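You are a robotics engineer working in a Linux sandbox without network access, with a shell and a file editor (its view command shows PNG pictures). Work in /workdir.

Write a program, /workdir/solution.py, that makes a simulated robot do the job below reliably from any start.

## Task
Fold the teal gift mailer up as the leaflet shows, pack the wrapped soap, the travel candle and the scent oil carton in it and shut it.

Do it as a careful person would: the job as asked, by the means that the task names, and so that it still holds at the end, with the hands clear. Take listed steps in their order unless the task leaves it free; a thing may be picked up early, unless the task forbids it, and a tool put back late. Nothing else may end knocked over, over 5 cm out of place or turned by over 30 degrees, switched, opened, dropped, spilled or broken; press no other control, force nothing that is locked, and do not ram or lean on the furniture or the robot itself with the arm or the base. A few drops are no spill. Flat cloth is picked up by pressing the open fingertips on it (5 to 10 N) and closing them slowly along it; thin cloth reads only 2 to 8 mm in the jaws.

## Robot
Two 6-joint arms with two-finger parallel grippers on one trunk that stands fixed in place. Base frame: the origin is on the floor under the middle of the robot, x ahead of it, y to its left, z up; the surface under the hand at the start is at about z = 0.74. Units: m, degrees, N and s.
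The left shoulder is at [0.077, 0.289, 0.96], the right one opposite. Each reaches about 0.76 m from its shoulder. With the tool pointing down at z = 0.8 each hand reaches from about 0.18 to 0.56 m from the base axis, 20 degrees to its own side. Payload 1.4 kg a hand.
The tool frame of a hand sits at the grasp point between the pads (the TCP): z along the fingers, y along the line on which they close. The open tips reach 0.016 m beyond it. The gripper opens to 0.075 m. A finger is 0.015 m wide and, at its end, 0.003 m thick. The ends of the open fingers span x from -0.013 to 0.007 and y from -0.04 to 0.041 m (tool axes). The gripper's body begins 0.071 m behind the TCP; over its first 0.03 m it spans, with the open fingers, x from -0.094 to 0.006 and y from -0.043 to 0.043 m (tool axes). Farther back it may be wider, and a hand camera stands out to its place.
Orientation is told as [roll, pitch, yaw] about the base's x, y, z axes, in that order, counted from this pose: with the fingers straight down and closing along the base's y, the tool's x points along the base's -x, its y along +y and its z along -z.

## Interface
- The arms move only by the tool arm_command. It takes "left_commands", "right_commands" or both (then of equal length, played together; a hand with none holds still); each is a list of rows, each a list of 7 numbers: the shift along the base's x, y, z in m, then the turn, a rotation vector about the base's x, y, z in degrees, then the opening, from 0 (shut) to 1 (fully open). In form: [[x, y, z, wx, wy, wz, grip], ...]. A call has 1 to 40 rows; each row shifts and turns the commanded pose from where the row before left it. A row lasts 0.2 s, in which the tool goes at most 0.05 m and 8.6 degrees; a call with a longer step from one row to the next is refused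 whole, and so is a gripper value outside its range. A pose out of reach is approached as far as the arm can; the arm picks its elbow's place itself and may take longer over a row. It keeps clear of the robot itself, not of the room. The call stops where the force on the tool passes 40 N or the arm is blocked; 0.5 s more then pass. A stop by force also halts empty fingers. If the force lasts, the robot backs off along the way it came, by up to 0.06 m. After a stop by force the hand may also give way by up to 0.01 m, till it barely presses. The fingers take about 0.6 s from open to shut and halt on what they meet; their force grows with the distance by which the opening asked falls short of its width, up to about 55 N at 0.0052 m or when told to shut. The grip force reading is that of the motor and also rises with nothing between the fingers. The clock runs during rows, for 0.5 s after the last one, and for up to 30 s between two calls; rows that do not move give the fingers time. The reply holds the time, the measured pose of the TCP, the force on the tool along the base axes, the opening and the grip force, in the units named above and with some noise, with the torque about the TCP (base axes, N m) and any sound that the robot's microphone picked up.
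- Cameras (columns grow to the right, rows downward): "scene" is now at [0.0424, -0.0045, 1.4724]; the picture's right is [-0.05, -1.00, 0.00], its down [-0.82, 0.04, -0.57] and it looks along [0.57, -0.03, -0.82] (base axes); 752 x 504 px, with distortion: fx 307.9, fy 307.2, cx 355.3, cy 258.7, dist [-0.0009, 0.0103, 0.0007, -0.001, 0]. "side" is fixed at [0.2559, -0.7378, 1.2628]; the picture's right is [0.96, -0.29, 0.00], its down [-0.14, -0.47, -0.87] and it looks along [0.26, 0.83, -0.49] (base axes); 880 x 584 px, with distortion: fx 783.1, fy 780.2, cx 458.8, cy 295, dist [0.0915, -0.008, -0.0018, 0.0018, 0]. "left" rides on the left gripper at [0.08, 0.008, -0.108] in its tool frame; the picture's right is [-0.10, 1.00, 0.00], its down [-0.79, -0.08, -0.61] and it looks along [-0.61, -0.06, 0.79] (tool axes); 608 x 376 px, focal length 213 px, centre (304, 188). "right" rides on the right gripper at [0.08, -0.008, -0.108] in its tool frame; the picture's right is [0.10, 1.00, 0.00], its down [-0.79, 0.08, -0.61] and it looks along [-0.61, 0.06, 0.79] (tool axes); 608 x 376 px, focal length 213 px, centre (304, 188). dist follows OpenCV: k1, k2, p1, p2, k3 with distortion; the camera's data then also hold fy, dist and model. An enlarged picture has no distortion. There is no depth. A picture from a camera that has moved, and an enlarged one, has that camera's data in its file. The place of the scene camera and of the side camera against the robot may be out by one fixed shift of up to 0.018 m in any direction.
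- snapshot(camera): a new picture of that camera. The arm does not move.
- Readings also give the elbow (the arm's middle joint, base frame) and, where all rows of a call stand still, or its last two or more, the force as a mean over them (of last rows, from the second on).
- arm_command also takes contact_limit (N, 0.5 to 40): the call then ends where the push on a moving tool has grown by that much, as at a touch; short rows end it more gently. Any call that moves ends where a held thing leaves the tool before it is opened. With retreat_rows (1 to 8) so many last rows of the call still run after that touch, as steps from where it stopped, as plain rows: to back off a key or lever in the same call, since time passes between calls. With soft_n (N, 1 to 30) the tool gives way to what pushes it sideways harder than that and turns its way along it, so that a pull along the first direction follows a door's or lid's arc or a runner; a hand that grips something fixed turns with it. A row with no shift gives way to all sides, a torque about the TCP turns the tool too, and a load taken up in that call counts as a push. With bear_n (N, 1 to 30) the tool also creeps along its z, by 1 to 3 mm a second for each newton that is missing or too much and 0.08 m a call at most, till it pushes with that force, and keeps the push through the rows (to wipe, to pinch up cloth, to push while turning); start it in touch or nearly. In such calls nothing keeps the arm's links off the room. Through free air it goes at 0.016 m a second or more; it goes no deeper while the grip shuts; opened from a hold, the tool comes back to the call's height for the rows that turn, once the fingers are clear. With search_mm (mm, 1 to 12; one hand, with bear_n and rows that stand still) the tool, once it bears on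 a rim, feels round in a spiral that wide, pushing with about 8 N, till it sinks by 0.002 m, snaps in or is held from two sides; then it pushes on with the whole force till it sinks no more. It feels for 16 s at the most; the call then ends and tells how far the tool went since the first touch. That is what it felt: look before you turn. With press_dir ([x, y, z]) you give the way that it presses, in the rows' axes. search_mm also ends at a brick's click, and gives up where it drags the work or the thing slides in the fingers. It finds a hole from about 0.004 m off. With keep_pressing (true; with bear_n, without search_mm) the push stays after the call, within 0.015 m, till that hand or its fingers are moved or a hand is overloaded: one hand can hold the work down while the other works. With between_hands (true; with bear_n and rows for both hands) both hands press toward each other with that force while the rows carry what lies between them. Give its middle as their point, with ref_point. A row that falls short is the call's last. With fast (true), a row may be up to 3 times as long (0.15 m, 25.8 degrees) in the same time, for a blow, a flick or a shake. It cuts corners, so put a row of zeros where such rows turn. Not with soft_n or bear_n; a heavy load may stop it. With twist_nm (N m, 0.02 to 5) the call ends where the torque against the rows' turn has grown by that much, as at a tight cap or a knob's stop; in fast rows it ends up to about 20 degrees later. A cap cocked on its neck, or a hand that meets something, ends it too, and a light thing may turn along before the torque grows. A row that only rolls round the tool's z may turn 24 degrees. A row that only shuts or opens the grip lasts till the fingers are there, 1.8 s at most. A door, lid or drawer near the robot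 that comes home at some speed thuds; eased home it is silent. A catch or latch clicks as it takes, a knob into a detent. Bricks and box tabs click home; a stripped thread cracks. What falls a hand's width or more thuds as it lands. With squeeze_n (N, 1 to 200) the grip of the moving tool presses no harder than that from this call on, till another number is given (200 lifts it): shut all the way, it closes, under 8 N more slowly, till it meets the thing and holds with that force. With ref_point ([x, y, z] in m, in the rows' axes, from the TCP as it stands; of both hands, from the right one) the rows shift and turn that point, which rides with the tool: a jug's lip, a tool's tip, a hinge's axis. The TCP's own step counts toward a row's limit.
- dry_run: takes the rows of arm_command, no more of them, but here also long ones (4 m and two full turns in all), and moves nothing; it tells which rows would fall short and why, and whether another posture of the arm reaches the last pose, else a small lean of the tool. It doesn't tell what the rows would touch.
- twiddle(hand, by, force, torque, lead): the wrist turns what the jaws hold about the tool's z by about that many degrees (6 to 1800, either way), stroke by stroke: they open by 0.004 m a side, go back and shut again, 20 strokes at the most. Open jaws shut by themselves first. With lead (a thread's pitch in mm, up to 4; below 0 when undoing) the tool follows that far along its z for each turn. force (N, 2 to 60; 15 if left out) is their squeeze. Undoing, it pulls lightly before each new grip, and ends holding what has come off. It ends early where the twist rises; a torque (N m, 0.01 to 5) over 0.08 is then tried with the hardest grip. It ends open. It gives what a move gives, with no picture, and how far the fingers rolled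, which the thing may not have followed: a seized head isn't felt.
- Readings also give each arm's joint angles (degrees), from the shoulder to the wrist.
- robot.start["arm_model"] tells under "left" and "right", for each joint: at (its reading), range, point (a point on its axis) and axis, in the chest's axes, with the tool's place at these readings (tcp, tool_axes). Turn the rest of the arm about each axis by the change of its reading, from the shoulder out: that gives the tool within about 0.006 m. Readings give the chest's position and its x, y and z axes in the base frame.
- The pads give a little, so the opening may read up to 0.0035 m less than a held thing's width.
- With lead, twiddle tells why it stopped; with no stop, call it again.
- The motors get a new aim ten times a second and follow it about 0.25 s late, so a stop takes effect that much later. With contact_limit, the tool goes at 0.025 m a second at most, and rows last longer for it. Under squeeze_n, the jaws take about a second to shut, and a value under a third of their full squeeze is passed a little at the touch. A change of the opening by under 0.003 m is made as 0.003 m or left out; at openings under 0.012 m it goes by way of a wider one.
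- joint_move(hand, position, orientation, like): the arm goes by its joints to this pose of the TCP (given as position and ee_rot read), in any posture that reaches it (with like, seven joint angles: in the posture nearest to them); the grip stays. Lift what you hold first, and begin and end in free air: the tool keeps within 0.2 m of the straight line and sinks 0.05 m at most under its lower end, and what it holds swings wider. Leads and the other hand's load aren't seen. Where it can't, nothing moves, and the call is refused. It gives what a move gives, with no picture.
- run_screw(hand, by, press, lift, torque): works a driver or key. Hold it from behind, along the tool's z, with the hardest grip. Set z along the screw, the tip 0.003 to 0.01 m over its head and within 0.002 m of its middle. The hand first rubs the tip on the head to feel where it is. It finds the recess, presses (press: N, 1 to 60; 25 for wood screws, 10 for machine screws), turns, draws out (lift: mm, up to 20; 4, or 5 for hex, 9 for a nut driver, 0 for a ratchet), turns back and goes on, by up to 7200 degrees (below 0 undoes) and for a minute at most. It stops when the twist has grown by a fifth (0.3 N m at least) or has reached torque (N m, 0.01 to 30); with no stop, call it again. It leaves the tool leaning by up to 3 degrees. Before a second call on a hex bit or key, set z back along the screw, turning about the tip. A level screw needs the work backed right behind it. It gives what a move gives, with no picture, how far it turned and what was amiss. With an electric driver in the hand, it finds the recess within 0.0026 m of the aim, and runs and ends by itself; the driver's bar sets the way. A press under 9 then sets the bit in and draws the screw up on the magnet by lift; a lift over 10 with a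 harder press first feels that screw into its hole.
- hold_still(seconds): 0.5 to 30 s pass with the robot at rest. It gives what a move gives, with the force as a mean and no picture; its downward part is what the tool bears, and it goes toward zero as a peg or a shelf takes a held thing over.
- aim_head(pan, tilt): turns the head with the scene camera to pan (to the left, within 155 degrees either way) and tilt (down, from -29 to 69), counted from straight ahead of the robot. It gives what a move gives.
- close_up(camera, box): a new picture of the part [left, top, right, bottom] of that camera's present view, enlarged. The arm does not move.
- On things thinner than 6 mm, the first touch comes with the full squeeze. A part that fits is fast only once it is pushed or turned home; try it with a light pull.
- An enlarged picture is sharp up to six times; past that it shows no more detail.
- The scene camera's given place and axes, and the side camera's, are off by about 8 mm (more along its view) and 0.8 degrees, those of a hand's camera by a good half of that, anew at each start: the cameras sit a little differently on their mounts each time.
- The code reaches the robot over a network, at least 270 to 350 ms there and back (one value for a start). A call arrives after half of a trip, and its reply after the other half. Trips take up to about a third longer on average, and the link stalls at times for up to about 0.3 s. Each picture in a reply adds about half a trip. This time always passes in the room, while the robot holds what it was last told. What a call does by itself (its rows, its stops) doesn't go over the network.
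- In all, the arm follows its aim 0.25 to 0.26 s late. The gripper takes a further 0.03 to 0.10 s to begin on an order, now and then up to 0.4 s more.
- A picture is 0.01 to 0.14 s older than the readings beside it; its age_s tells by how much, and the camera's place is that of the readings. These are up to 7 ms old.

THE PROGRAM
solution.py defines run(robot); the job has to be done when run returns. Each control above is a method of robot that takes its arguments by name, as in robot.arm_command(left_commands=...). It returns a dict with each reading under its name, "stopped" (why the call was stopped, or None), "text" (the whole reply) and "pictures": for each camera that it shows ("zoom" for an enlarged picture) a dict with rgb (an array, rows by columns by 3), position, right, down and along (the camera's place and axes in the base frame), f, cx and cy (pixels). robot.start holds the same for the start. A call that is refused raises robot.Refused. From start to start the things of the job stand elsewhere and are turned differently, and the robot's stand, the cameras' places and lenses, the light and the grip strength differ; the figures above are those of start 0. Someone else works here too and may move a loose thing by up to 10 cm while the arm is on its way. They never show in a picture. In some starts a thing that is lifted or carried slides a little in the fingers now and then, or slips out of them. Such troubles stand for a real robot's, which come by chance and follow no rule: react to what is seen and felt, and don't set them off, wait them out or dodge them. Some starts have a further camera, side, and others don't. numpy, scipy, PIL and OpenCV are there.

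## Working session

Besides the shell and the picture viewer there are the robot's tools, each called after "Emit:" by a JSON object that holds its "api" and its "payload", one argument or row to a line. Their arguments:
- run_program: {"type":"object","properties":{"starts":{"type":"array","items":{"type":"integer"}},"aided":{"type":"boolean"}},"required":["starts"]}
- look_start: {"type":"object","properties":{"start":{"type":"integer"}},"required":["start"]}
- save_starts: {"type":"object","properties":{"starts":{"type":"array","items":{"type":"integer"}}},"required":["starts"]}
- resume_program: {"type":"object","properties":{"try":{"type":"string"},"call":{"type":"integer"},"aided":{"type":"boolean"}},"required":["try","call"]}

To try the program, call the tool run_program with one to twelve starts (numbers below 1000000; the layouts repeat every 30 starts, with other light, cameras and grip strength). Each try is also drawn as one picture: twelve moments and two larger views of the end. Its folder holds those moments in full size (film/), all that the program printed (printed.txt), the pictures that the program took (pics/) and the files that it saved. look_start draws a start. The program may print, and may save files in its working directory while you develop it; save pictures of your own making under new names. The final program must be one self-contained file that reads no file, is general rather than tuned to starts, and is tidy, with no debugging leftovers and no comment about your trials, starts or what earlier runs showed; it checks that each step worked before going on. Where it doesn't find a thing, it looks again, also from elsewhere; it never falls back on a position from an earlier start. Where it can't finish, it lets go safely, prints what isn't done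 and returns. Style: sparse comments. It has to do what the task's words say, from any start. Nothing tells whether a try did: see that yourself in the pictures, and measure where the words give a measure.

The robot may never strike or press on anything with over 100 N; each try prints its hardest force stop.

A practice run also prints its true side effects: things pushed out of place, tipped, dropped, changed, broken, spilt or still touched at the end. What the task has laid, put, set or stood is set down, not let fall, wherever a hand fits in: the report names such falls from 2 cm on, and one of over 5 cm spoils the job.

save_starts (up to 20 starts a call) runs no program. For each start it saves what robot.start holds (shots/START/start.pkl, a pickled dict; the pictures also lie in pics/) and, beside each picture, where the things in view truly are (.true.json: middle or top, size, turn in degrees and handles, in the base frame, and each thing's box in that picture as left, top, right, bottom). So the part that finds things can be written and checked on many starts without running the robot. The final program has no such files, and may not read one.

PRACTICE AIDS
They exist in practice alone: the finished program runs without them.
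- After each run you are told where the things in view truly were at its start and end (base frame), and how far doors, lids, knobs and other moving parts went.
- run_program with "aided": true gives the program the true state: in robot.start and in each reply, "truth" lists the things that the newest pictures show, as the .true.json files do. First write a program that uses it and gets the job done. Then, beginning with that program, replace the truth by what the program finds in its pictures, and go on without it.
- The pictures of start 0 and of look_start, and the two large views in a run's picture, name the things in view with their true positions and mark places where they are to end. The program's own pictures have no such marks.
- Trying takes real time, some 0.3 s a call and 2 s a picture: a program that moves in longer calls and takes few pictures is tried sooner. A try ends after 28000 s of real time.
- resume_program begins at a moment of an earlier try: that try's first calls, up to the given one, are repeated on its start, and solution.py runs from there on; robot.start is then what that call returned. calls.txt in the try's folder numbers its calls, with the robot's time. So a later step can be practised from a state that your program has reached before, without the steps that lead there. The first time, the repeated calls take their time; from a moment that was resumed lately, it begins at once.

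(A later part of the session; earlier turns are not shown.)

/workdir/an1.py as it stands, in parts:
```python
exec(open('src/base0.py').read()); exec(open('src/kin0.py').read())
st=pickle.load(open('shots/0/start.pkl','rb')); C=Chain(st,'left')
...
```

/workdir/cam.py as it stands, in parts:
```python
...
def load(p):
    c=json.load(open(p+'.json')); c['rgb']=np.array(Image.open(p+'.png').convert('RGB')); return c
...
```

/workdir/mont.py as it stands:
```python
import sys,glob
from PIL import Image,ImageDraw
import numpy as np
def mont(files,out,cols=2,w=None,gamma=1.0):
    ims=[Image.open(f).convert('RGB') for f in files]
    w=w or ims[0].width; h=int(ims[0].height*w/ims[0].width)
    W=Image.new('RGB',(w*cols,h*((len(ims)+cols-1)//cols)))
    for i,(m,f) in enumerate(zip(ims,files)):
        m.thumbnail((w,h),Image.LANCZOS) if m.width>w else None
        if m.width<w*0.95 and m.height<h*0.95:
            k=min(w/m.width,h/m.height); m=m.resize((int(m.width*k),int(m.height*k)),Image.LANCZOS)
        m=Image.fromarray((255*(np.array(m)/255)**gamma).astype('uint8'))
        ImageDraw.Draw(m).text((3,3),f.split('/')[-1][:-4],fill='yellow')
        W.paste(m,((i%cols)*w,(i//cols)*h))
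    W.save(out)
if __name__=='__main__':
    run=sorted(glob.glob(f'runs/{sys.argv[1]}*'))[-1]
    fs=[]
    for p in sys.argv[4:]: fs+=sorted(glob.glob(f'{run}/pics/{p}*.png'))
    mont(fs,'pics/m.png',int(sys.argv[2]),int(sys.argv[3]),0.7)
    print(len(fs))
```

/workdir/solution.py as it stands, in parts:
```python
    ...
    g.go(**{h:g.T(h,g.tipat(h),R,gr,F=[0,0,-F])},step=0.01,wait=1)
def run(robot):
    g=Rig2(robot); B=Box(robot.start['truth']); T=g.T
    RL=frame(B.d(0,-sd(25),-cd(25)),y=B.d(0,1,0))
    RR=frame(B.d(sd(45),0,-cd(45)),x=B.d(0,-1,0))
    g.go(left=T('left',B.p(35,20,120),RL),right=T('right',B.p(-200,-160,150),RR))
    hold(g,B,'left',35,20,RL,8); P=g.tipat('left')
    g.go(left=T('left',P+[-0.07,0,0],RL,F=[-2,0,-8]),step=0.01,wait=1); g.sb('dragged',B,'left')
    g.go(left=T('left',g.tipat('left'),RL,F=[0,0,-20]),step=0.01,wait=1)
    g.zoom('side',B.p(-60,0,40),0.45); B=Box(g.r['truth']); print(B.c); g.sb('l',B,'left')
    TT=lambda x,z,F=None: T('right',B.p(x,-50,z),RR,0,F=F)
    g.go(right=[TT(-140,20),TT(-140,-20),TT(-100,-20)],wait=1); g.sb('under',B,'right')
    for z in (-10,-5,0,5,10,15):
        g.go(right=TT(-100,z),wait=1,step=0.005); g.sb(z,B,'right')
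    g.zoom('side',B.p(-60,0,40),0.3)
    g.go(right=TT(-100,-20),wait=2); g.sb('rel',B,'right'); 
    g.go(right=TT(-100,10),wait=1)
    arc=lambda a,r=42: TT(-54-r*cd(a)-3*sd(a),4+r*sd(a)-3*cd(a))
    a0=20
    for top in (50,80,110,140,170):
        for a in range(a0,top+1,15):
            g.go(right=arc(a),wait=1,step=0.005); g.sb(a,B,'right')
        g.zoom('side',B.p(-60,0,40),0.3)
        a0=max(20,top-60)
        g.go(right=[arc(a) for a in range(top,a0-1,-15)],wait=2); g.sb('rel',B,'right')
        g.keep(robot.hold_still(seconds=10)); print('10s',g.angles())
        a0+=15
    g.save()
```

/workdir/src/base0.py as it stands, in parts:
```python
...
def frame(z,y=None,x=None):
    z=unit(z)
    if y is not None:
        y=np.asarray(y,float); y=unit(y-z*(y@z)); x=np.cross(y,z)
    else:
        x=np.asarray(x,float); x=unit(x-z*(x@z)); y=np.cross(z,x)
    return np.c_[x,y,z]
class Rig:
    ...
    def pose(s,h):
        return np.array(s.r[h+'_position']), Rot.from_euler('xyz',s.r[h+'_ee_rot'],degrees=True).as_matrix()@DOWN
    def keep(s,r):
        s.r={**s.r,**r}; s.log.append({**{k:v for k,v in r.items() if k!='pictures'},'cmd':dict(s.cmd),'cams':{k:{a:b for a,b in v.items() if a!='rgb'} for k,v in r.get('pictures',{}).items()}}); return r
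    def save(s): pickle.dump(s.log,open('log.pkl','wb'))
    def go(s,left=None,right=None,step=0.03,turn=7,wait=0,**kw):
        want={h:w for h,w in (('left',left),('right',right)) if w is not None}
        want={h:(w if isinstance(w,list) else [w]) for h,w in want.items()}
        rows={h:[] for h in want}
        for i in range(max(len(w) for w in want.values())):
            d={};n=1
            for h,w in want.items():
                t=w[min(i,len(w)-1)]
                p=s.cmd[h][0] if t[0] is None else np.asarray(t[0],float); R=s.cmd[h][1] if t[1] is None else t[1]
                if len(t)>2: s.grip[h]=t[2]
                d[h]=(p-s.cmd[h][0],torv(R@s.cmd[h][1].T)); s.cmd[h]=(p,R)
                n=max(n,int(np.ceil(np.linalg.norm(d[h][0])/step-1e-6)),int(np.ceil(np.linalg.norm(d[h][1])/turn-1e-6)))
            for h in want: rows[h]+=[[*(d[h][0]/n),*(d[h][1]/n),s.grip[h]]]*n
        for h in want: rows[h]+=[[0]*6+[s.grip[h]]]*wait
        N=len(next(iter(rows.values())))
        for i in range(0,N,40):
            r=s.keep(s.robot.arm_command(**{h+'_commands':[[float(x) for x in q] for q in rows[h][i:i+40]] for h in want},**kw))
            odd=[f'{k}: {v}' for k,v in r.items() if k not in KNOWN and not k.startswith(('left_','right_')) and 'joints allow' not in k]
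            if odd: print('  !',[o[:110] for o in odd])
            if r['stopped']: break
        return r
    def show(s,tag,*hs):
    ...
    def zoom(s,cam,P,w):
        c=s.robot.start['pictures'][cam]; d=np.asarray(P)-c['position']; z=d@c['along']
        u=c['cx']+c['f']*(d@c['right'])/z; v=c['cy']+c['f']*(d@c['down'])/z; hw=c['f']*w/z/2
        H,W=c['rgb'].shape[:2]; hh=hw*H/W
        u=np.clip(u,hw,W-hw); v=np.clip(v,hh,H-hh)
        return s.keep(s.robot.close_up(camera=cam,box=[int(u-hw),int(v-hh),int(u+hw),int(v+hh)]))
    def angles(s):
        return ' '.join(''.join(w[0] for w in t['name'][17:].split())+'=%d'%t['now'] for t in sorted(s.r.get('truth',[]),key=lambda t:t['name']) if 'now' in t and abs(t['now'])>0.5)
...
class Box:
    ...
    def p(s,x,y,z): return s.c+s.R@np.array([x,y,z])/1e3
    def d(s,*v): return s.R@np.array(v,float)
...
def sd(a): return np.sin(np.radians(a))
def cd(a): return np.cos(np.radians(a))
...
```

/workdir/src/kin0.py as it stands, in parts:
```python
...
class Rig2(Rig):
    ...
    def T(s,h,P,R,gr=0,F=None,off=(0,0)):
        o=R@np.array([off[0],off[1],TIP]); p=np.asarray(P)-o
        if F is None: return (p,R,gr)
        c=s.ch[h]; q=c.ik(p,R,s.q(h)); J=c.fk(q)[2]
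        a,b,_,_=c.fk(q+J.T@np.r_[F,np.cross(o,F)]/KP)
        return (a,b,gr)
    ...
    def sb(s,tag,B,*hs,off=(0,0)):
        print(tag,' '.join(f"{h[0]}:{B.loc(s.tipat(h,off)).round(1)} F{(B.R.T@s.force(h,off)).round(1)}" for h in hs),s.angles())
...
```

View /workdir/pics/m.png

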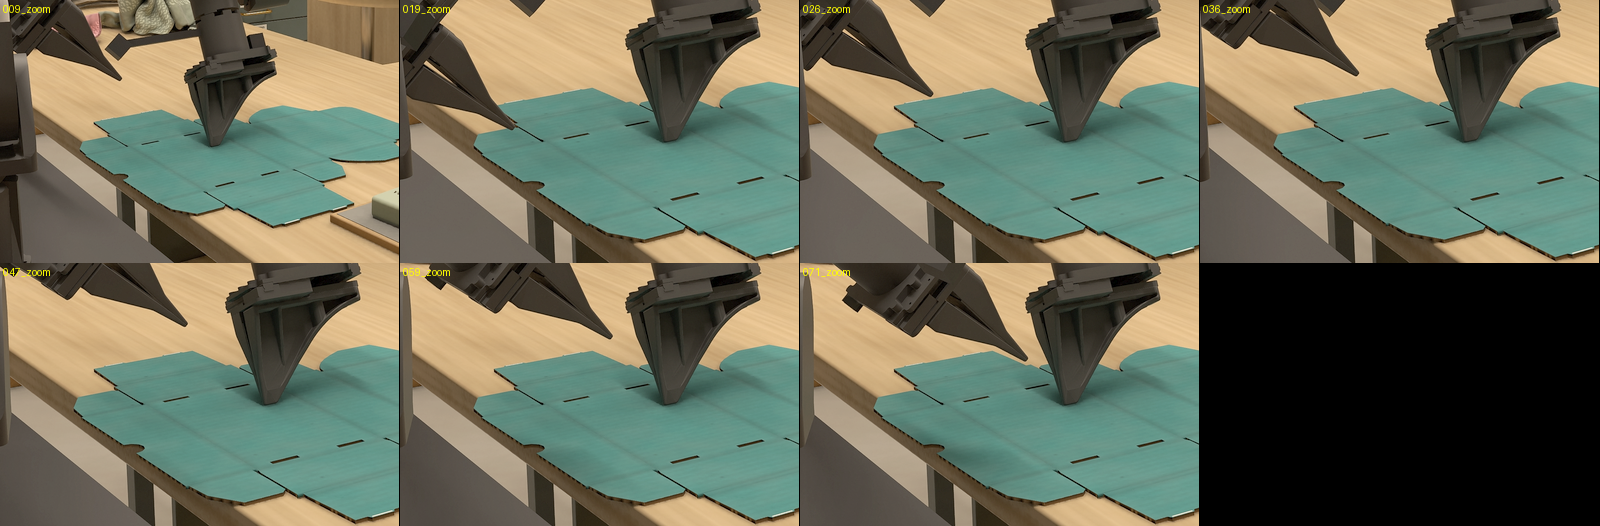

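```bash
cd /workdir; python3 - <<'E'
s=open('src/base0.py').read()
s=s.replace("            if r['stopped']: break\n","""            if any('out of reach' in k for k in r):
                for h in want: s.cmd[h]=s.pose(h)
                break
            if r['stopped']: break
""")
s=s.replace("o[:110]","o[:190]")
open('src/base0.py','w').write(s)
t=open('solution.py').read(); t=t[t.index('def run(robot)'):]
t=t.replace("RR=frame(B.d(sd(45),0,-cd(45)),x=B.d(0,-1,0))","RR=frame(B.d(sd(25),0,-cd(25)),x=B.d(0,-1,0))").replace("-0.07,0,0],RL,F=[-2,0,-8]","-0.065,0,0],RL,F=[-3.5,0,-8]")
t=t.replace("[TT(-140,20),TT(-140,-20),TT(-100,-20)]","[TT(-125,20),TT(-125,-20),TT(-105,-20)]").replace("for z in (-10,-5,0,5,10,15):\n        g.go(right=TT(-100,z)","for z in (-20,-16,-12,-8,-4,0,4):\n        g.go(right=TT(-95+z*0.1,z,B.d(0,0,1))")
t=t.replace("    g.go(right=TT(-100,-20),wait=2); g.sb('rel',B,'right'); \n    g.go(right=TT(-100,10),wait=1)\n","")
open('solution.py','w').write(s+open('src/kin0.py').read()+t)
E
```

```text
(no output)
```

Emit:
{"api": "run_program", "payload": {
  "starts": [18],
  "aided": true
}}

```text
start 18: the program ran to its end; ended at 136 s after 56 calls; force stops 0; side effects: gift mailer is still touched; picture: runs/012_start18/film.png
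truly, at the start (base frame, m): teal gift mailer middle [0.465, 0.105, 0.741], turned -91.0 degrees; wrapped soap middle [0.487, -0.183, 0.759], turned -82.0 degrees; teal gift mailer inside top [0.469, 0.105, 0.743], turned -91.0 degrees; travel candle middle [0.577, -0.18, 0.761], turned -85.0 degrees; scent oil carton middle [0.661, -0.167, 0.761], turned -90.0 degrees; teal gift mailer front wall middle [0.384, 0.106, 0.741], turned to 0.0 degrees (shut 90.0, open 0.0); teal gift mailer right front ear middle [0.383, -0.008, 0.741], turned to -0.0 degrees (shut 90.0, open 0.0); teal gift mailer left front ear middle [0.386, 0.219, 0.741], turned to -0.0 degrees (shut 90.0, open 0.0); teal gift mailer right outer wall middle [0.463, -0.016, 0.741], turned to -0.0 degrees (shut 90.0, open 0.0); teal gift mailer left outer wall middle [0.466, 0.226, 0.741], turned to -0.0 degrees (shut 90.0, open 0.0); teal gift mailer right wall top middle [0.463, -0.047, 0.741], turned to 0.0 degrees (shut 90.0, open 0.0); teal gift mailer left wall top middle [0.467, 0.257, 0.741], turned to 0.0 degrees (shut 90.0, open 0.0); teal gift mailer back wall middle [0.546, 0.104, 0.741], turned to -0.0 degrees (shut 90.0, open 0.0); teal gift mailer right inner wall middle [0.462, -0.077, 0.741], turned to 0.0 degrees (shut 90.0, open 0.0); teal gift mailer left inner wall middle [0.467, 0.287, 0.741], turned to 0.0 degrees (shut 90.0, open 0.0); teal gift mailer right back ear middle [0.543, -0.01, 0.741], turned to 0.0 degrees (shut 90.0, open 0.0)
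truly, at the end (base frame, m): teal gift mailer middle [0.415, 0.104, 0.741], turned -88.0 degrees; wrapped soap middle [0.487, -0.183, 0.759], turned -82.0 degrees; teal gift mailer inside top [0.419, 0.104, 0.743], turned -88.0 degrees; travel candle middle [0.577, -0.18, 0.761], turned -85.0 degrees; scent oil carton middle [0.661, -0.167, 0.761], turned -90.0 degrees; teal gift mailer back wall middle [0.497, 0.106, 0.741], turned to 0.0 degrees (shut 90.0, open 0.0); teal gift mailer front wall middle [0.334, 0.101, 0.742], turned to 0.2 degrees (shut 90.0, open 0.0); teal gift mailer right front ear middle [0.338, -0.012, 0.742], turned to 0.0 degrees (shut 90.0, open 0.0); teal gift mailer left outer wall middle [0.411, 0.225, 0.742], turned to 0.0 degrees (shut 90.0, open 0.0); teal gift mailer left back ear middle [0.492, 0.219, 0.742], turned to 0.0 degrees (shut 90.0, open 0.0); teal gift mailer right outer wall middle [0.419, -0.017, 0.741], turned to 0.0 degrees (shut 90.0, open 0.0); teal gift mailer left wall top middle [0.411, 0.255, 0.742], turned to -0.0 degrees (shut 90.0, open 0.0); teal gift mailer right wall top middle [0.42, -0.048, 0.742], turned to 0.0 degrees (shut 90.0, open 0.0); teal gift mailer left front ear middle [0.332, 0.215, 0.742], turned to 0.0 degrees (shut 90.0, open 0.0); teal gift mailer lid middle [0.576, 0.108, 0.741], turned to -0.0 degrees (shut 90.0, open 0.0); teal gift mailer left inner wall middle [0.41, 0.286, 0.742], turned to -0.0 degrees (shut 90.0, open 0.0)
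truly, parts that move: teal gift mailer front wall turns from 90 (shut) to 0 (open) degrees: 0 at the start, 0 to 7.7 on the way, 0.2 at the end; teal gift mailer right front ear turns from 90 (shut) to 0 (open) degrees: -0 at the start, -0 to -0 on the way, 0 at the end; teal gift mailer left front ear turns from 90 (shut) to 0 (open) degrees: -0 at the start, -0 to -0 on the way, 0 at the end; teal gift mailer right outer wall turns from 90 (shut) to 0 (open) degrees: -0 at the start, -0 to -0 on the way, 0 at the end; teal gift mailer left outer wall turns from 90 (shut) to 0 (open) degrees: -0 at the start, -0 to -0 on the way, 0 at the end; teal gift mailer right wall top turns from 90 (shut) to 0 (open) degrees: 0 at the start, 0 to 0 on the way, 0 at the end; teal gift mailer left wall top turns from 90 (shut) to 0 (open) degrees: 0 at the start, 0 to 0 on the way, -0 at the end; teal gift mailer back wall turns from 90 (shut) to 0 (open) degrees: -0 at the start, -0 to -0 on the way, 0 at the end
dragged l:[-28.1  25.2   1.8] F[-3.9 -0.8 -8.7] 
[0.415 0.104 0.74 ]
l l:[25.5 27.8 -0.4] F[ -0.2  -0.1 -19.2] 
under r:[-105.5  -49.   -17.9] F[ 0.7  0.1 -1. ] 
-20 r:[-102.9  -50.   -17.6] F[ 2.   0.  -1.2] 
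-16 r:[-103.   -50.   -17.2] F[ 1.5 -0.   0.1] 
-12 r:[-102.6  -49.8  -15.8] F[ 1.1 -0.   0.9] fw=1
-8 r:[-102.9  -49.9  -13.7] F[ 1.  -0.1  1.6] fw=3
-4 r:[-102.8  -50.   -10.6] F[ 0.9 -0.1  1.8] fw=5
0 r:[-103.1  -50.5   -7.8] F[ 0.9 -0.   2.3] fw=6
4 r:[-103.4  -50.8   -5.1] F[ 0.8 -0.1  2.8] fw=7
20 r:[-105.7  -51.5    4.4] F[ 1.1 -0.2  2.3] fw=7
35 r:[-97.  -53.8  17.9] F[0.6 0.3 1.4] 
50 r:[-85.8 -50.   30.5] F[ 0.1 -0.1  1. ] 
rel r:[-92.5 -47.9  19. ] F[ 0.3 -0.  -0.6] 
10s 
35 r:[-91.6 -50.4  21.7] F[-0.2  0.   0.9] 
50 r:[-84.3 -50.4  30.7] F[-0.2  0.1  0.8] 
65 r:[-75.1 -50.2  38.1] F[-0.2  0.1  0.4] 
80 r:[-64.4 -49.6  45.2] F[ 0.1 -0.  -0.3] 
rel r:[-93.  -48.3  19. ] F[ 0.3 -0.  -0.7] 
10s 
35 r:[-91.8 -51.2  21.7] F[-0.3  0.   1. ] 
50 r:[-84.1 -51.2  30.7] F[-0.4  0.1  1. ] 
65 r:[-75.1 -51.   38.7] F[-0.2  0.1  0.4] 
80 r:[-64.1 -50.1  45.7] F[-0.  -0.  -0.3] 
95 r:[-53.8 -49.5  48.5] F[ 0.3 -0.1 -0.9] 
110 r:[-42.  -48.9  47.5] F[ 0.3 -0.  -1. ] 
rel r:[-82.8 -51.1  32.7] F[-0.3  0.2  0.7] 
10s 
65 r:[-76.4 -50.7  38.2] F[-0.1 -0.1  0.4] 
80 r:[-64.4 -49.1  46.1] F[ 0.2 -0.1 -0.6] 
95 r:[-53.3 -48.6  48.7] F[ 0.5 -0.  -1. ] 
110 r:[-42.6 -50.   46.7] F[ 0.2 -0.1 -0.8] 
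125 r:[-33.1 -50.4  42.6] F[ 0.4  0.  -0.9] 
140 r:[-24.4 -50.   35.7] F[ 0.4  0.  -0.9] 
rel r:[-63.5 -51.9  42.6] F[-0.4  0.3  1. ] 
10s 
95 r:[-53.6 -49.5  48. ] F[ 0.1 -0.2 -0.5] 
110 r:[-42.3 -49.7  47.1] F[ 0.2 -0.1 -0.8] 
125 r:[-32.6 -50.4  42.4] F[ 0.2 -0.1 -0.7] 
140 r:[-24.2 -50.8  35.5] F[ 0.2 -0.  -0.7] 
155 r:[-16.9 -50.8  27.6] F[ 0.2  0.  -0.9] 
170 r:[-13.1 -50.2  16.7] F[ 0.3  0.1 -0.8] 
rel r:[-41.5 -50.9  42.4] F[-0.5  0.1  1. ] 
10s
```

```bash
cd /workdir; r=$(ls -d runs/* | tail -1); echo $r; head -8 $r/printed.txt; python3 mont.py ${r#runs/} 4 400 '*zoom'
```

```text
runs/012_start18
dragged l:[-28.1  25.2   1.8] F[-3.9 -0.8 -8.7] 
[0.415 0.104 0.74 ]
l l:[25.5 27.8 -0.4] F[ -0.2  -0.1 -19.2] 
under r:[-105.5  -49.   -17.9] F[ 0.7  0.1 -1. ] 
-20 r:[-102.9  -50.   -17.6] F[ 2.   0.  -1.2] 
-16 r:[-103.   -50.   -17.2] F[ 1.5 -0.   0.1] 
-12 r:[-102.6  -49.8  -15.8] F[ 1.1 -0.   0.9] fw=1
-8 r:[-102.9  -49.9  -13.7] F[ 1.  -0.1  1.6] fw=3
7
```

View /workdir/pics/m.png

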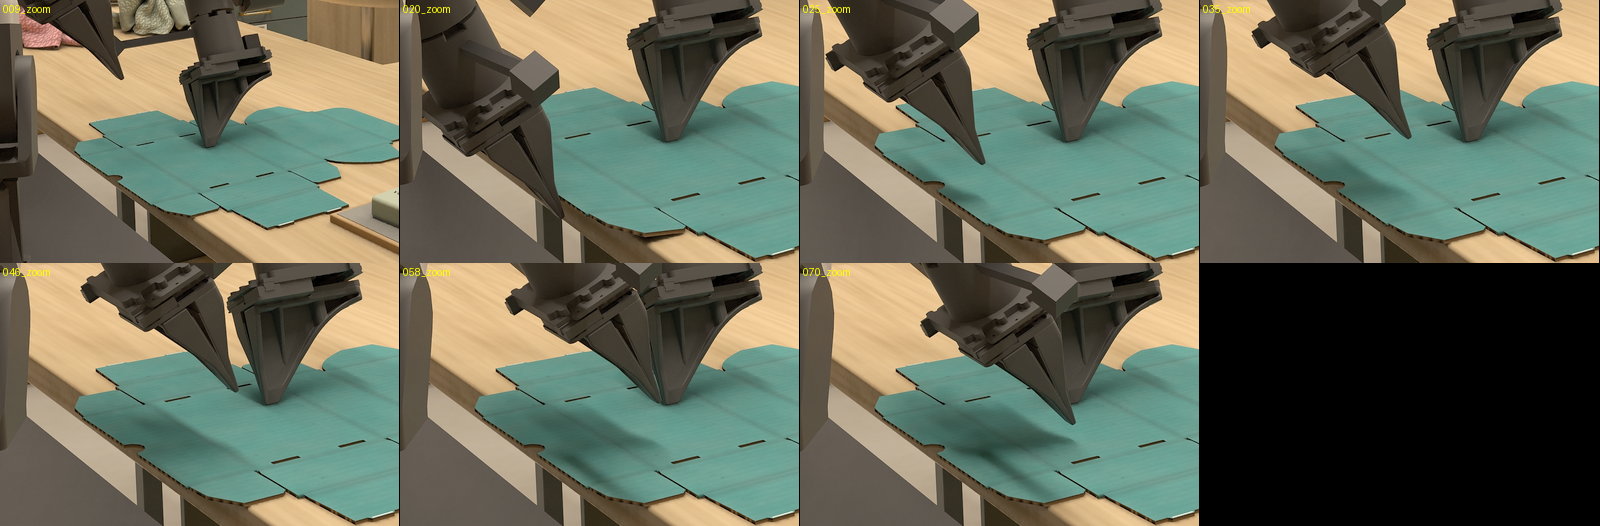

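```bash
cd /workdir; head -20 runs/012_start18/calls.txt | tr '\n' ';'; cat src/base0.py src/kin0.py - > solution.py <<'E'
def run(robot):
    g=Rig2(robot); B=Box(robot.start['truth']); T=g.T
    RR=frame(B.d(sd(25),0,-cd(25)),x=B.d(0,-1,0))
    TT=lambda x,z,F=None: T('right',B.p(x,-50,z),RR,0,F=F)
    g.go(right=[TT(-125,20),TT(-125,-20),TT(-105,-20)],wait=1); g.sb('under',B,'right')
    for z in (-16,-10,-4,2,6):
        g.go(right=TT(-101+max(0,z)*1.5,z,B.d(3,0,2.5 if z>-12 else 0)),wait=1,step=0.005); g.sb(z,B,'right')
    g.zoom('side',B.p(-60,0,40),0.3)
    arc=lambda a,r=42,f=3: TT(-54-r*cd(a)-3*sd(a),4+r*sd(a)-3*cd(a),B.d(f*sd(a),0,f*cd(a)))
    a0=20
    for top in (50,80,110,140):
        for a in range(a0,top+1,15):
            g.go(right=arc(a),wait=1,step=0.005); g.sb(a,B,'right')
        g.zoom('side',B.p(-60,0,40),0.3)
        a0=max(20,top-75)
        for a in range(top,a0-1,-15):
            g.go(right=arc(a,f=0),wait=1); g.sb('rel',B,'right')
        g.keep(robot.hold_still(seconds=10)); print('10s',g.angles())
        a0+=15
    g.save()
E
```

```text
1 4.2 s arm_command;2 5.9 s arm_command;3 7.7 s arm_command;4 9.2 s arm_command;5 12.2 s arm_command;6 14.3 s arm_command;7 14.7 s close_up;8 17.7 s arm_command;9 19.3 s arm_command;10 20.6 s arm_command;11 21.9 s arm_command;12 23.3 s arm_command;13 24.5 s arm_command;14 25.8 s arm_command;15 27.0 s arm_command;16 27.4 s close_up;17 29.0 s arm_command;18 30.7 s arm_command;19 32.4 s arm_command;20 32.8 s close_up;
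```

Emit:
{"api": "resume_program", "payload": {
  "try": "012_start18",
  "call": 7,
  "aided": true
}}

```text
start 18: the program crashed; ended at 26 s after 6 calls; force stops 0; side effects: gift mailer is still touched; gift mailer front is still touched; picture: runs/013_start18/film.png
truly, at the start (base frame, m): teal gift mailer middle [0.465, 0.105, 0.741], turned -91.0 degrees; wrapped soap middle [0.487, -0.183, 0.759], turned -82.0 degrees; teal gift mailer inside top [0.469, 0.105, 0.743], turned -91.0 degrees; travel candle middle [0.577, -0.18, 0.761], turned -85.0 degrees; scent oil carton middle [0.661, -0.167, 0.761], turned -90.0 degrees; teal gift mailer front wall middle [0.384, 0.106, 0.741], turned to 0.0 degrees (shut 90.0, open 0.0); teal gift mailer right front ear middle [0.383, -0.008, 0.741], turned to -0.0 degrees (shut 90.0, open 0.0); teal gift mailer left front ear middle [0.386, 0.219, 0.741], turned to -0.0 degrees (shut 90.0, open 0.0); teal gift mailer right outer wall middle [0.463, -0.016, 0.741], turned to -0.0 degrees (shut 90.0, open 0.0); teal gift mailer left outer wall middle [0.466, 0.226, 0.741], turned to -0.0 degrees (shut 90.0, open 0.0); teal gift mailer right wall top middle [0.463, -0.047, 0.741], turned to 0.0 degrees (shut 90.0, open 0.0); teal gift mailer left wall top middle [0.467, 0.257, 0.741], turned to 0.0 degrees (shut 90.0, open 0.0); teal gift mailer back wall middle [0.546, 0.104, 0.741], turned to -0.0 degrees (shut 90.0, open 0.0); teal gift mailer right inner wall middle [0.462, -0.077, 0.741], turned to 0.0 degrees (shut 90.0, open 0.0); teal gift mailer left inner wall middle [0.467, 0.287, 0.741], turned to 0.0 degrees (shut 90.0, open 0.0); teal gift mailer right back ear middle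 [0.543, -0.01, 0.741], turned to 0.0 degrees (shut 90.0, open 0.0)
truly, at the end (base frame, m): teal gift mailer middle [0.418, 0.103, 0.742], turned -87.0 degrees; wrapped soap middle [0.487, -0.183, 0.759], turned -82.0 degrees; teal gift mailer inside top [0.422, 0.103, 0.743], turned -87.0 degrees; travel candle middle [0.577, -0.18, 0.761], turned -85.0 degrees; scent oil carton middle [0.661, -0.167, 0.761], turned -90.0 degrees; teal gift mailer front wall middle [0.337, 0.099, 0.749], turned to 14.5 degrees (shut 90.0, open 0.0); teal gift mailer back wall middle [0.499, 0.107, 0.741], turned to 0.1 degrees (shut 90.0, open 0.0); teal gift mailer right front ear middle [0.344, -0.014, 0.748], turned to 0.0 degrees (shut 90.0, open 0.0); teal gift mailer left outer wall middle [0.411, 0.224, 0.742], turned to 0.0 degrees (shut 90.0, open 0.0); teal gift mailer left back ear middle [0.492, 0.221, 0.742], turned to 0.0 degrees (shut 90.0, open 0.0); teal gift mailer left wall top middle [0.41, 0.255, 0.742], turned to 0.0 degrees (shut 90.0, open 0.0); teal gift mailer left front ear middle [0.332, 0.212, 0.748], turned to 0.0 degrees (shut 90.0, open 0.0); teal gift mailer right outer wall middle [0.424, -0.018, 0.742], turned to 0.0 degrees (shut 90.0, open 0.0); teal gift mailer lid middle [0.579, 0.112, 0.742], turned to -0.0 degrees (shut 90.0, open 0.0); teal gift mailer left inner wall middle [0.408, 0.285, 0.742], turned to 0.0 degrees (shut 90.0, open 0.0); teal gift mailer left lid wing middle [0.574, 0.214, 0.742], turned to 0.0 degrees (shut 90.0, open 0.0)
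truly, parts that move: teal gift mailer front wall turns from 90 (shut) to 0 (open) degrees: 0 at the start, 0 to 14.5 on the way, 14.5 at the end; teal gift mailer right front ear turns from 90 (shut) to 0 (open) degrees: -0 at the start, -0 to -0 on the way, 0 at the end; teal gift mailer left front ear turns from 90 (shut) to 0 (open) degrees: -0 at the start, -0 to -0 on the way, 0 at the end; teal gift mailer right outer wall turns from 90 (shut) to 0 (open) degrees: -0 at the start, -0 to -0 on the way, 0 at the end; teal gift mailer left outer wall turns from 90 (shut) to 0 (open) degrees: -0 at the start, -0 to -0 on the way, 0 at the end; teal gift mailer right wall top turns from 90 (shut) to 0 (open) degrees: 0 at the start, 0 to 0 on the way, 0 at the end; teal gift mailer left wall top turns from 90 (shut) to 0 (open) degrees: 0 at the start, 0 to 0 on the way, 0 at the end; teal gift mailer back wall turns from 90 (shut) to 0 (open) degrees: -0 at the start, -0 to 0.1 on the way, 0.1 at the end
under r:[-105.8  -48.6  -18.3] F[ 0.8  0.2 -1.5] 
-16 r:[-101.5  -48.1  -15.9] F[ 3.3  0.  -1. ] fw=0
-10 r:[-100.8  -47.8   -9.6] F[ 2.9 -0.2  1.8] fw=6
-4 r:[-100.5  -47.8   -6. ] F[ 2.3 -0.3  2.8] fw=10
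2 r:[-99.2 -49.2  -3.1] F[ 2.2 -0.4  3.8] fw=13
6 r:[-96.8 -51.4  -0.3] F[ 2.9 -0.2  3.6] fw=14
Traceback (most recent call last):
  File "solution.py", line 131, in run
    g.zoom('side',B.p(-60,0,40),0.3)
    ~~~~~~^^^^^^^^^^^^^^^^^^^^^^^^^^
  File "solution.py", line 54, in zoom
    c=s.robot.start['pictures'][cam]; d=np.asarray(P)-c['position']; z=d@c['along']
      ~~~~~~~~~~~~~~~~~~~~~~~~~^^^^^
KeyError: 'side'
```

```bash
cd /workdir; r=$(ls -d runs/* | tail -1); echo $r; head -8 $r/printed.txt; python3 mont.py ${r#runs/} 4 400 '*zoom'
```

```text
runs/013_start18
under r:[-105.8  -48.6  -18.3] F[ 0.8  0.2 -1.5] 
-16 r:[-101.5  -48.1  -15.9] F[ 3.3  0.  -1. ] fw=0
-10 r:[-100.8  -47.8   -9.6] F[ 2.9 -0.2  1.8] fw=6
-4 r:[-100.5  -47.8   -6. ] F[ 2.3 -0.3  2.8] fw=10
2 r:[-99.2 -49.2  -3.1] F[ 2.2 -0.4  3.8] fw=13
6 r:[-96.8 -51.4  -0.3] F[ 2.9 -0.2  3.6] fw=14
Traceback (most recent call last):
1
```

View /workdir/pics/m.png

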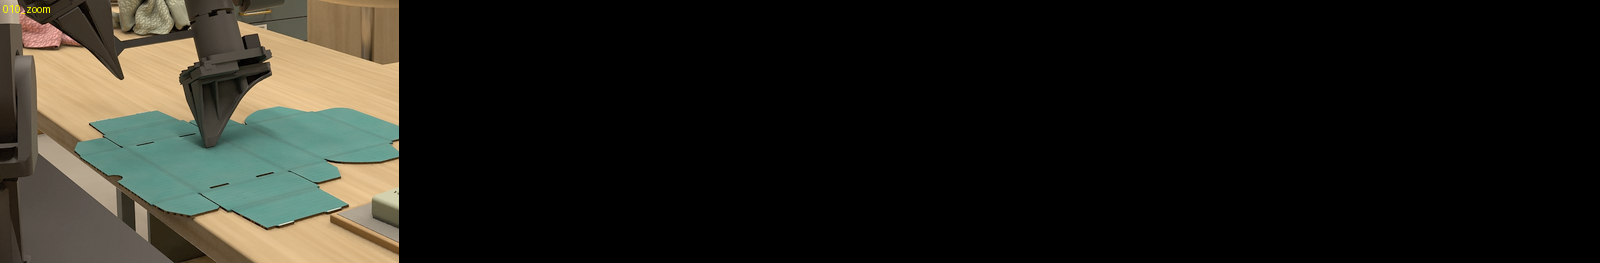

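```bash
cd /workdir; python3 - <<'E'
s=open('src/base0.py').read()
s=s.replace("c=s.robot.start['pictures'][cam];","c=pickle.load(open(f'/workdir/shots/{START}/start.pkl','rb'))['pictures'][cam];")
open('src/base0.py','w').write(s)
E
cat src/base0.py src/kin0.py - > solution.py <<'E'
START=18
def run(robot):
    g=Rig2(robot); B=Box(robot.start['truth']); T=g.T
    RR=frame(B.d(sd(25),0,-cd(25)),x=B.d(0,-1,0))
    TT=lambda x,z,F=None: T('right',B.p(x,-30,z),RR,0,F=F)
    g.go(right=[TT(-125,20),TT(-125,-20),TT(-105,-20)],wait=1); g.sb('under',B,'right')
    for x,z,fx,fz in ((-101,-16,3,0),(-101,-8,3,3),(-100,-2,3.5,4),(-97,3,4,4.5),(-94,7,4,5),(-91,11,4,5)):
        g.go(right=TT(x,z,B.d(fx,0,fz)),wait=1,step=0.005); g.sb(z,B,'right')
    g.zoom('side',B.p(-60,0,40),0.3); B=Box(g.r['truth'])
    arc=lambda a,r=42,f=5: TT(-54-r*cd(a)-3*sd(a),1+r*sd(a)-3*cd(a),B.d(f*sd(a),0,f*cd(a)))
    a0=30
    for top in (60,90,120,150):
        for a in range(a0,top+1,15):
            g.go(right=arc(a),wait=1,step=0.005); g.sb(a,B,'right')
        g.zoom('side',B.p(-60,0,40),0.3); B=Box(g.r['truth'])
        a0=max(30,top-75)
        for a in range(top,a0-1,-15):
            g.go(right=arc(a,f=0),wait=1); g.sb('rel',B,'right')
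        g.keep(robot.hold_still(seconds=10)); print('10s',g.angles())
        a0+=15
    g.save()
E
```

```text
(no output)
```

Emit:
{"api": "resume_program", "payload": {
  "try": "012_start18",
  "call": 7,
  "aided": true
}}

```text
start 18: the program ran to its end; ended at 135 s after 56 calls; force stops 0; side effects: gift mailer is still touched; gift mailer front is still touched; picture: runs/014_start18/film.png
truly, at the start (base frame, m): teal gift mailer middle [0.465, 0.105, 0.741], turned -91.0 degrees; wrapped soap middle [0.487, -0.183, 0.759], turned -82.0 degrees; teal gift mailer inside top [0.469, 0.105, 0.743], turned -91.0 degrees; travel candle middle [0.577, -0.18, 0.761], turned -85.0 degrees; scent oil carton middle [0.661, -0.167, 0.761], turned -90.0 degrees; teal gift mailer front wall middle [0.384, 0.106, 0.741], turned to 0.0 degrees (shut 90.0, open 0.0); teal gift mailer right front ear middle [0.383, -0.008, 0.741], turned to -0.0 degrees (shut 90.0, open 0.0); teal gift mailer left front ear middle [0.386, 0.219, 0.741], turned to -0.0 degrees (shut 90.0, open 0.0); teal gift mailer right outer wall middle [0.463, -0.016, 0.741], turned to -0.0 degrees (shut 90.0, open 0.0); teal gift mailer left outer wall middle [0.466, 0.226, 0.741], turned to -0.0 degrees (shut 90.0, open 0.0); teal gift mailer right wall top middle [0.463, -0.047, 0.741], turned to 0.0 degrees (shut 90.0, open 0.0); teal gift mailer left wall top middle [0.467, 0.257, 0.741], turned to 0.0 degrees (shut 90.0, open 0.0); teal gift mailer back wall middle [0.546, 0.104, 0.741], turned to -0.0 degrees (shut 90.0, open 0.0); teal gift mailer right inner wall middle [0.462, -0.077, 0.741], turned to 0.0 degrees (shut 90.0, open 0.0); teal gift mailer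 left inner wall middle [0.467, 0.287, 0.741], turned to 0.0 degrees (shut 90.0, open 0.0); teal gift mailer right back ear middle [0.543, -0.01, 0.741], turned to 0.0 degrees (shut 90.0, open 0.0)
truly, at the end (base frame, m): teal gift mailer middle [0.417, 0.103, 0.741], turned -87.0 degrees; wrapped soap middle [0.487, -0.183, 0.759], turned -82.0 degrees; teal gift mailer inside top [0.421, 0.103, 0.743], turned -87.0 degrees; travel candle middle [0.577, -0.18, 0.761], turned -85.0 degrees; scent oil carton middle [0.661, -0.167, 0.761], turned -90.0 degrees; teal gift mailer front wall middle [0.35, 0.1, 0.765], turned to 59.5 degrees (shut 90.0, open 0.0); teal gift mailer back wall middle [0.499, 0.107, 0.742], turned to 0.0 degrees (shut 90.0, open 0.0); teal gift mailer right front ear middle [0.356, -0.013, 0.764], turned to 0.0 degrees (shut 90.0, open 0.0); teal gift mailer left outer wall middle [0.412, 0.224, 0.742], turned to 0.1 degrees (shut 90.0, open 0.0); teal gift mailer left back ear middle [0.492, 0.22, 0.742], turned to 0.0 degrees (shut 90.0, open 0.0); teal gift mailer left wall top middle [0.41, 0.255, 0.742], turned to -0.0 degrees (shut 90.0, open 0.0); teal gift mailer left front ear middle [0.345, 0.213, 0.764], turned to 0.0 degrees (shut 90.0, open 0.0); teal gift mailer right outer wall middle [0.423, -0.018, 0.742], turned to 0.1 degrees (shut 90.0, open 0.0); teal gift mailer lid middle [0.579, 0.111, 0.742], turned to -0.0 degrees (shut 90.0, open 0.0); teal gift mailer left inner wall middle [0.409, 0.285, 0.742], turned to -0.0 degrees (shut 90.0, open 0.0); teal gift mailer left lid wing middle [0.575, 0.213, 0.742], turned to 0.0 degrees (shut 90.0, open 0.0)
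truly, parts that move: teal gift mailer front wall turns from 90 (shut) to 0 (open) degrees: 0 at the start, 0 to 116.3 on the way, 59.5 at the end; teal gift mailer right front ear turns from 90 (shut) to 0 (open) degrees: -0 at the start, -0 to -0 on the way, 0 at the end; teal gift mailer left front ear turns from 90 (shut) to 0 (open) degrees: -0 at the start, -0 to -0 on the way, 0 at the end; teal gift mailer right outer wall turns from 90 (shut) to 0 (open) degrees: -0 at the start, -0 to 0.1 on the way, 0.1 at the end; teal gift mailer left outer wall turns from 90 (shut) to 0 (open) degrees: -0 at the start, -0 to 0.1 on the way, 0.1 at the end; teal gift mailer right wall top turns from 90 (shut) to 0 (open) degrees: 0 at the start, 0 to 0 on the way, -0 at the end; teal gift mailer left wall top turns from 90 (shut) to 0 (open) degrees: 0 at the start, 0 to 0 on the way, -0 at the end; teal gift mailer back wall turns from 90 (shut) to 0 (open) degrees: -0 at the start, -0 to 0.4 on the way, 0 at the end
under r:[-105.6  -27.9  -17.7] F[ 0.5 -0.1 -1.5] 
-16 r:[-101.2  -28.   -16. ] F[ 2.9 -0.2 -0.6] 
-8 r:[-100.4  -27.8   -8.5] F[ 2.6 -0.2  2.6] fw=7
-2 r:[-99.3 -27.9  -2.5] F[ 3.3 -0.   3.5] fw=13
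3 r:[-96.8 -29.9   1.9] F[3.7 0.2 3.9] fw=16
7 r:[-94.  -30.1   8. ] F[4.1 0.3 3.6] fw=23
11 r:[-91.  -30.4  13.7] F[4.5 0.5 2.9] fw=30
30 r:[-91.9 -27.7  20.5] F[ 2.6 -0.1  2.8] fw=36
45 r:[-85.8 -27.8  28. ] F[ 3.4 -0.1  2.9] fw=45
60 r:[-74.4 -28.1  37. ] F[ 3.5 -0.1  1.9] fw=61
rel r:[-85.7 -28.2  30.2] F[ 1.1 -0.5  0.9] fw=49
rel r:[-91.  -28.1  24.7] F[ 0.7 -0.5  1.1] fw=41
rel r:[-94.6 -27.4  20.5] F[ 0.9 -0.4 -0.2] fw=35
10s fw=35
45 r:[-78.5 -28.2  35.7] F[2.7 0.2 1.5] fw=56
60 r:[-70.6 -28.4  39.7] F[ 2.8 -0.2  1.8] fw=65
75 r:[-63.9 -28.4  42.6] F[ 3.9 -0.2  0.8] fw=73
90 r:[-55.9 -28.6  43.9] F[ 4.4 -0.5 -0.2] fw=84
rel r:[-67.  -29.4  40.6] F[ 1.9 -0.3 -0.7] fw=71
rel r:[-74.4 -29.5  37.5] F[ 1.4 -0.  -0. ] fw=62
rel r:[-81.5 -29.1  32.8] F[ 0.7 -0.1  0.5] fw=54
rel r:[-87.1 -28.9  28.3] F[ 0.5  0.  -0.1] fw=47
rel r:[-90.8 -28.5  22.9] F[ 0.4 -0.1 -0.8] fw=42
10s fw=42
45 r:[-72.1 -28.6  39.7] F[2.  0.7 1. ] fw=65
60 r:[-66.1 -28.7  43.5] F[2.7 0.3 1.2] fw=71
75 r:[-59.8 -28.9  45.7] F[ 3.3 -0.1  0.7] fw=79
90 r:[-51.7 -29.   46.7] F[ 4.2 -0.  -0.5] fw=90
105 r:[-42.3 -29.1  45.8] F[ 4.3 -0.  -2.1] fw=102
120 r:[-32.1 -28.9  42.2] F[ 3.8 -0.2 -2.8] fw=116
rel r:[-39.  -28.8  43.5] F[ 1.8  0.2 -2. ] fw=108
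rel r:[-50.3 -28.8  41.8] F[ 1.4  0.3 -1. ] fw=93
rel r:[-60.9 -29.8  40.1] F[ 0.9  0.3 -0.1] fw=78
rel r:[-69.2 -29.5  38.2] F[0.4 0.3 0.3] fw=69
rel r:[-78. -30.  35.] F[ 0.3  0.3 -0. ] fw=60
rel r:[-85.5 -29.8  28. ] F[0.1 0.2 0. ] fw=60
10s fw=60
60 r:[-59.1 -26.5  49.6] F[1.6 0.1 0.5] fw=82
75 r:[-50.4 -25.7  55.3] F[ 2.7  0.1 -0.8] fw=92
90 r:[-33.9 -26.4  58.2] F[ 1.2 -0.1 -0.9] fw=60
105 r:[-24.  -28.2  53.6] F[ 0.7 -0.1 -1.2] fw=60
120 r:[-19.3 -29.8  43.7] F[ 0.6 -0.2 -1.4] fw=60
135 r:[-17.1 -31.   31.4] F[ 0.8 -0.1 -1.5] fw=60
150 r:[-17.4 -32.8  16.4] F[ 0.7 -0.1 -1.4] fw=60
rel r:[-19.7 -30.8  21.6] F[-0.4 -0.   0.7] fw=60
rel r:[-25.8 -29.5  32.8] F[ 0.   0.1 -0. ] fw=60
rel r:[-35.2 -28.5  37.6] F[0.1 0.1 0.1] fw=60
rel r:[-44.8 -28.2  42.3] F[ 0.2  0.2 -0.1] fw=60
rel r:[-56.6 -29.9  42.6] F[ 0.3  0.4 -0.1] fw=60
rel r:[-68.3 -29.9  39.5] F[ 0.2  0.3 -0. ] fw=59
10s fw=59
```

```bash
cd /workdir; r=$(ls -d runs/* | tail -1); echo $r; head -8 $r/printed.txt; python3 mont.py ${r#runs/} 3 500 '*zoom'
```

```text
runs/014_start18
under r:[-105.6  -27.9  -17.7] F[ 0.5 -0.1 -1.5] 
-16 r:[-101.2  -28.   -16. ] F[ 2.9 -0.2 -0.6] 
-8 r:[-100.4  -27.8   -8.5] F[ 2.6 -0.2  2.6] fw=7
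-2 r:[-99.3 -27.9  -2.5] F[ 3.3 -0.   3.5] fw=13
3 r:[-96.8 -29.9   1.9] F[3.7 0.2 3.9] fw=16
7 r:[-94.  -30.1   8. ] F[4.1 0.3 3.6] fw=23
11 r:[-91.  -30.4  13.7] F[4.5 0.5 2.9] fw=30
30 r:[-91.9 -27.7  20.5] F[ 2.6 -0.1  2.8] fw=36
6
```

View /workdir/pics/m.png

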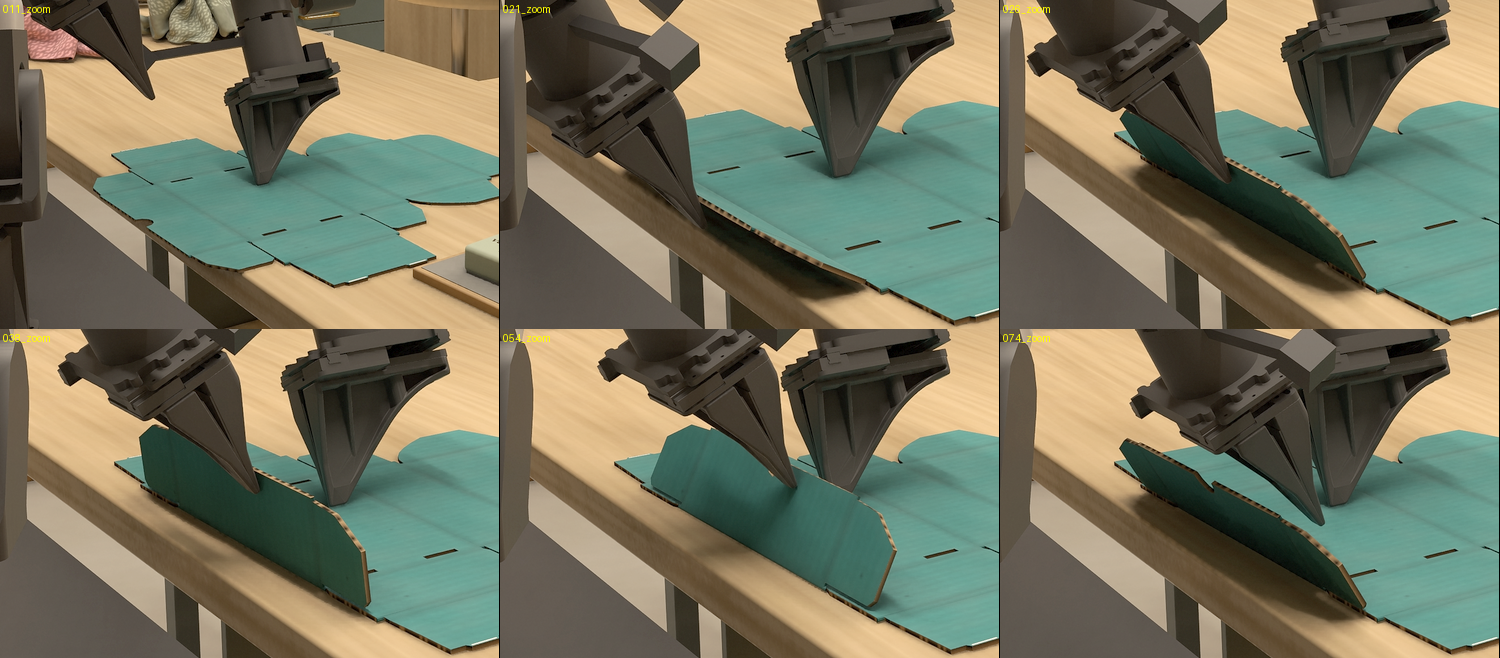

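```bash
cd /workdir; cat src/base0.py src/kin0.py - > solution.py <<'E'
START=18
def run(robot):
    g=Rig2(robot); B=Box(robot.start['truth']); T=g.T
    RR=frame(B.d(sd(25),sd(10),-cd(25)),x=B.d(0,-1,0))
    TT=lambda x,z,F=None: T('right',B.p(x,-40,z),RR,0,F=F)
    arc=lambda a,r=38,f=5: TT(-54-r*cd(a)-3*sd(a),1+r*sd(a)-3*cd(a),B.d(f*sd(a),0,f*cd(a)))
    g.go(right=[TT(-70,70),TT(-110,70),TT(-110,25)])
    a0=60
    for top,hold in ((135,0),(135,0),(135,20),(165,0),(195,0)):
        for a in range(a0,top+1,15):
            g.go(right=arc(a,f=1+4*min(1,(a-60)/60)),wait=1,step=0.005)
            if a>top-50: g.sb(a,B,'right')
        if hold: g.keep(robot.hold_still(seconds=hold)); print('held',g.angles())
        if top>150: g.zoom('side',B.p(-60,0,40),0.3); B=Box(g.r['truth'])
        g.go(right=[arc(a,f=0) for a in range(top,44,-15)],wait=1,step=0.005); g.sb('rel',B,'right')
    g.keep(robot.hold_still(seconds=30)); print('30s',g.angles())
    g.keep(robot.hold_still(seconds=30)); print('30s',g.angles())
    g.zoom('side',B.p(-60,0,40),0.3)
    g.save()
E
tail -12 runs/014_start18/calls.txt | tr '\n' ';'
```

```text
52 111.0 s arm_command;53 112.7 s arm_command;54 114.3 s arm_command;55 116.0 s arm_command;56 116.4 s close_up;57 117.8 s arm_command;58 119.0 s arm_command;59 120.2 s arm_command;60 121.5 s arm_command;61 122.8 s arm_command;62 124.0 s arm_command;63 134.8 s hold_still;
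```

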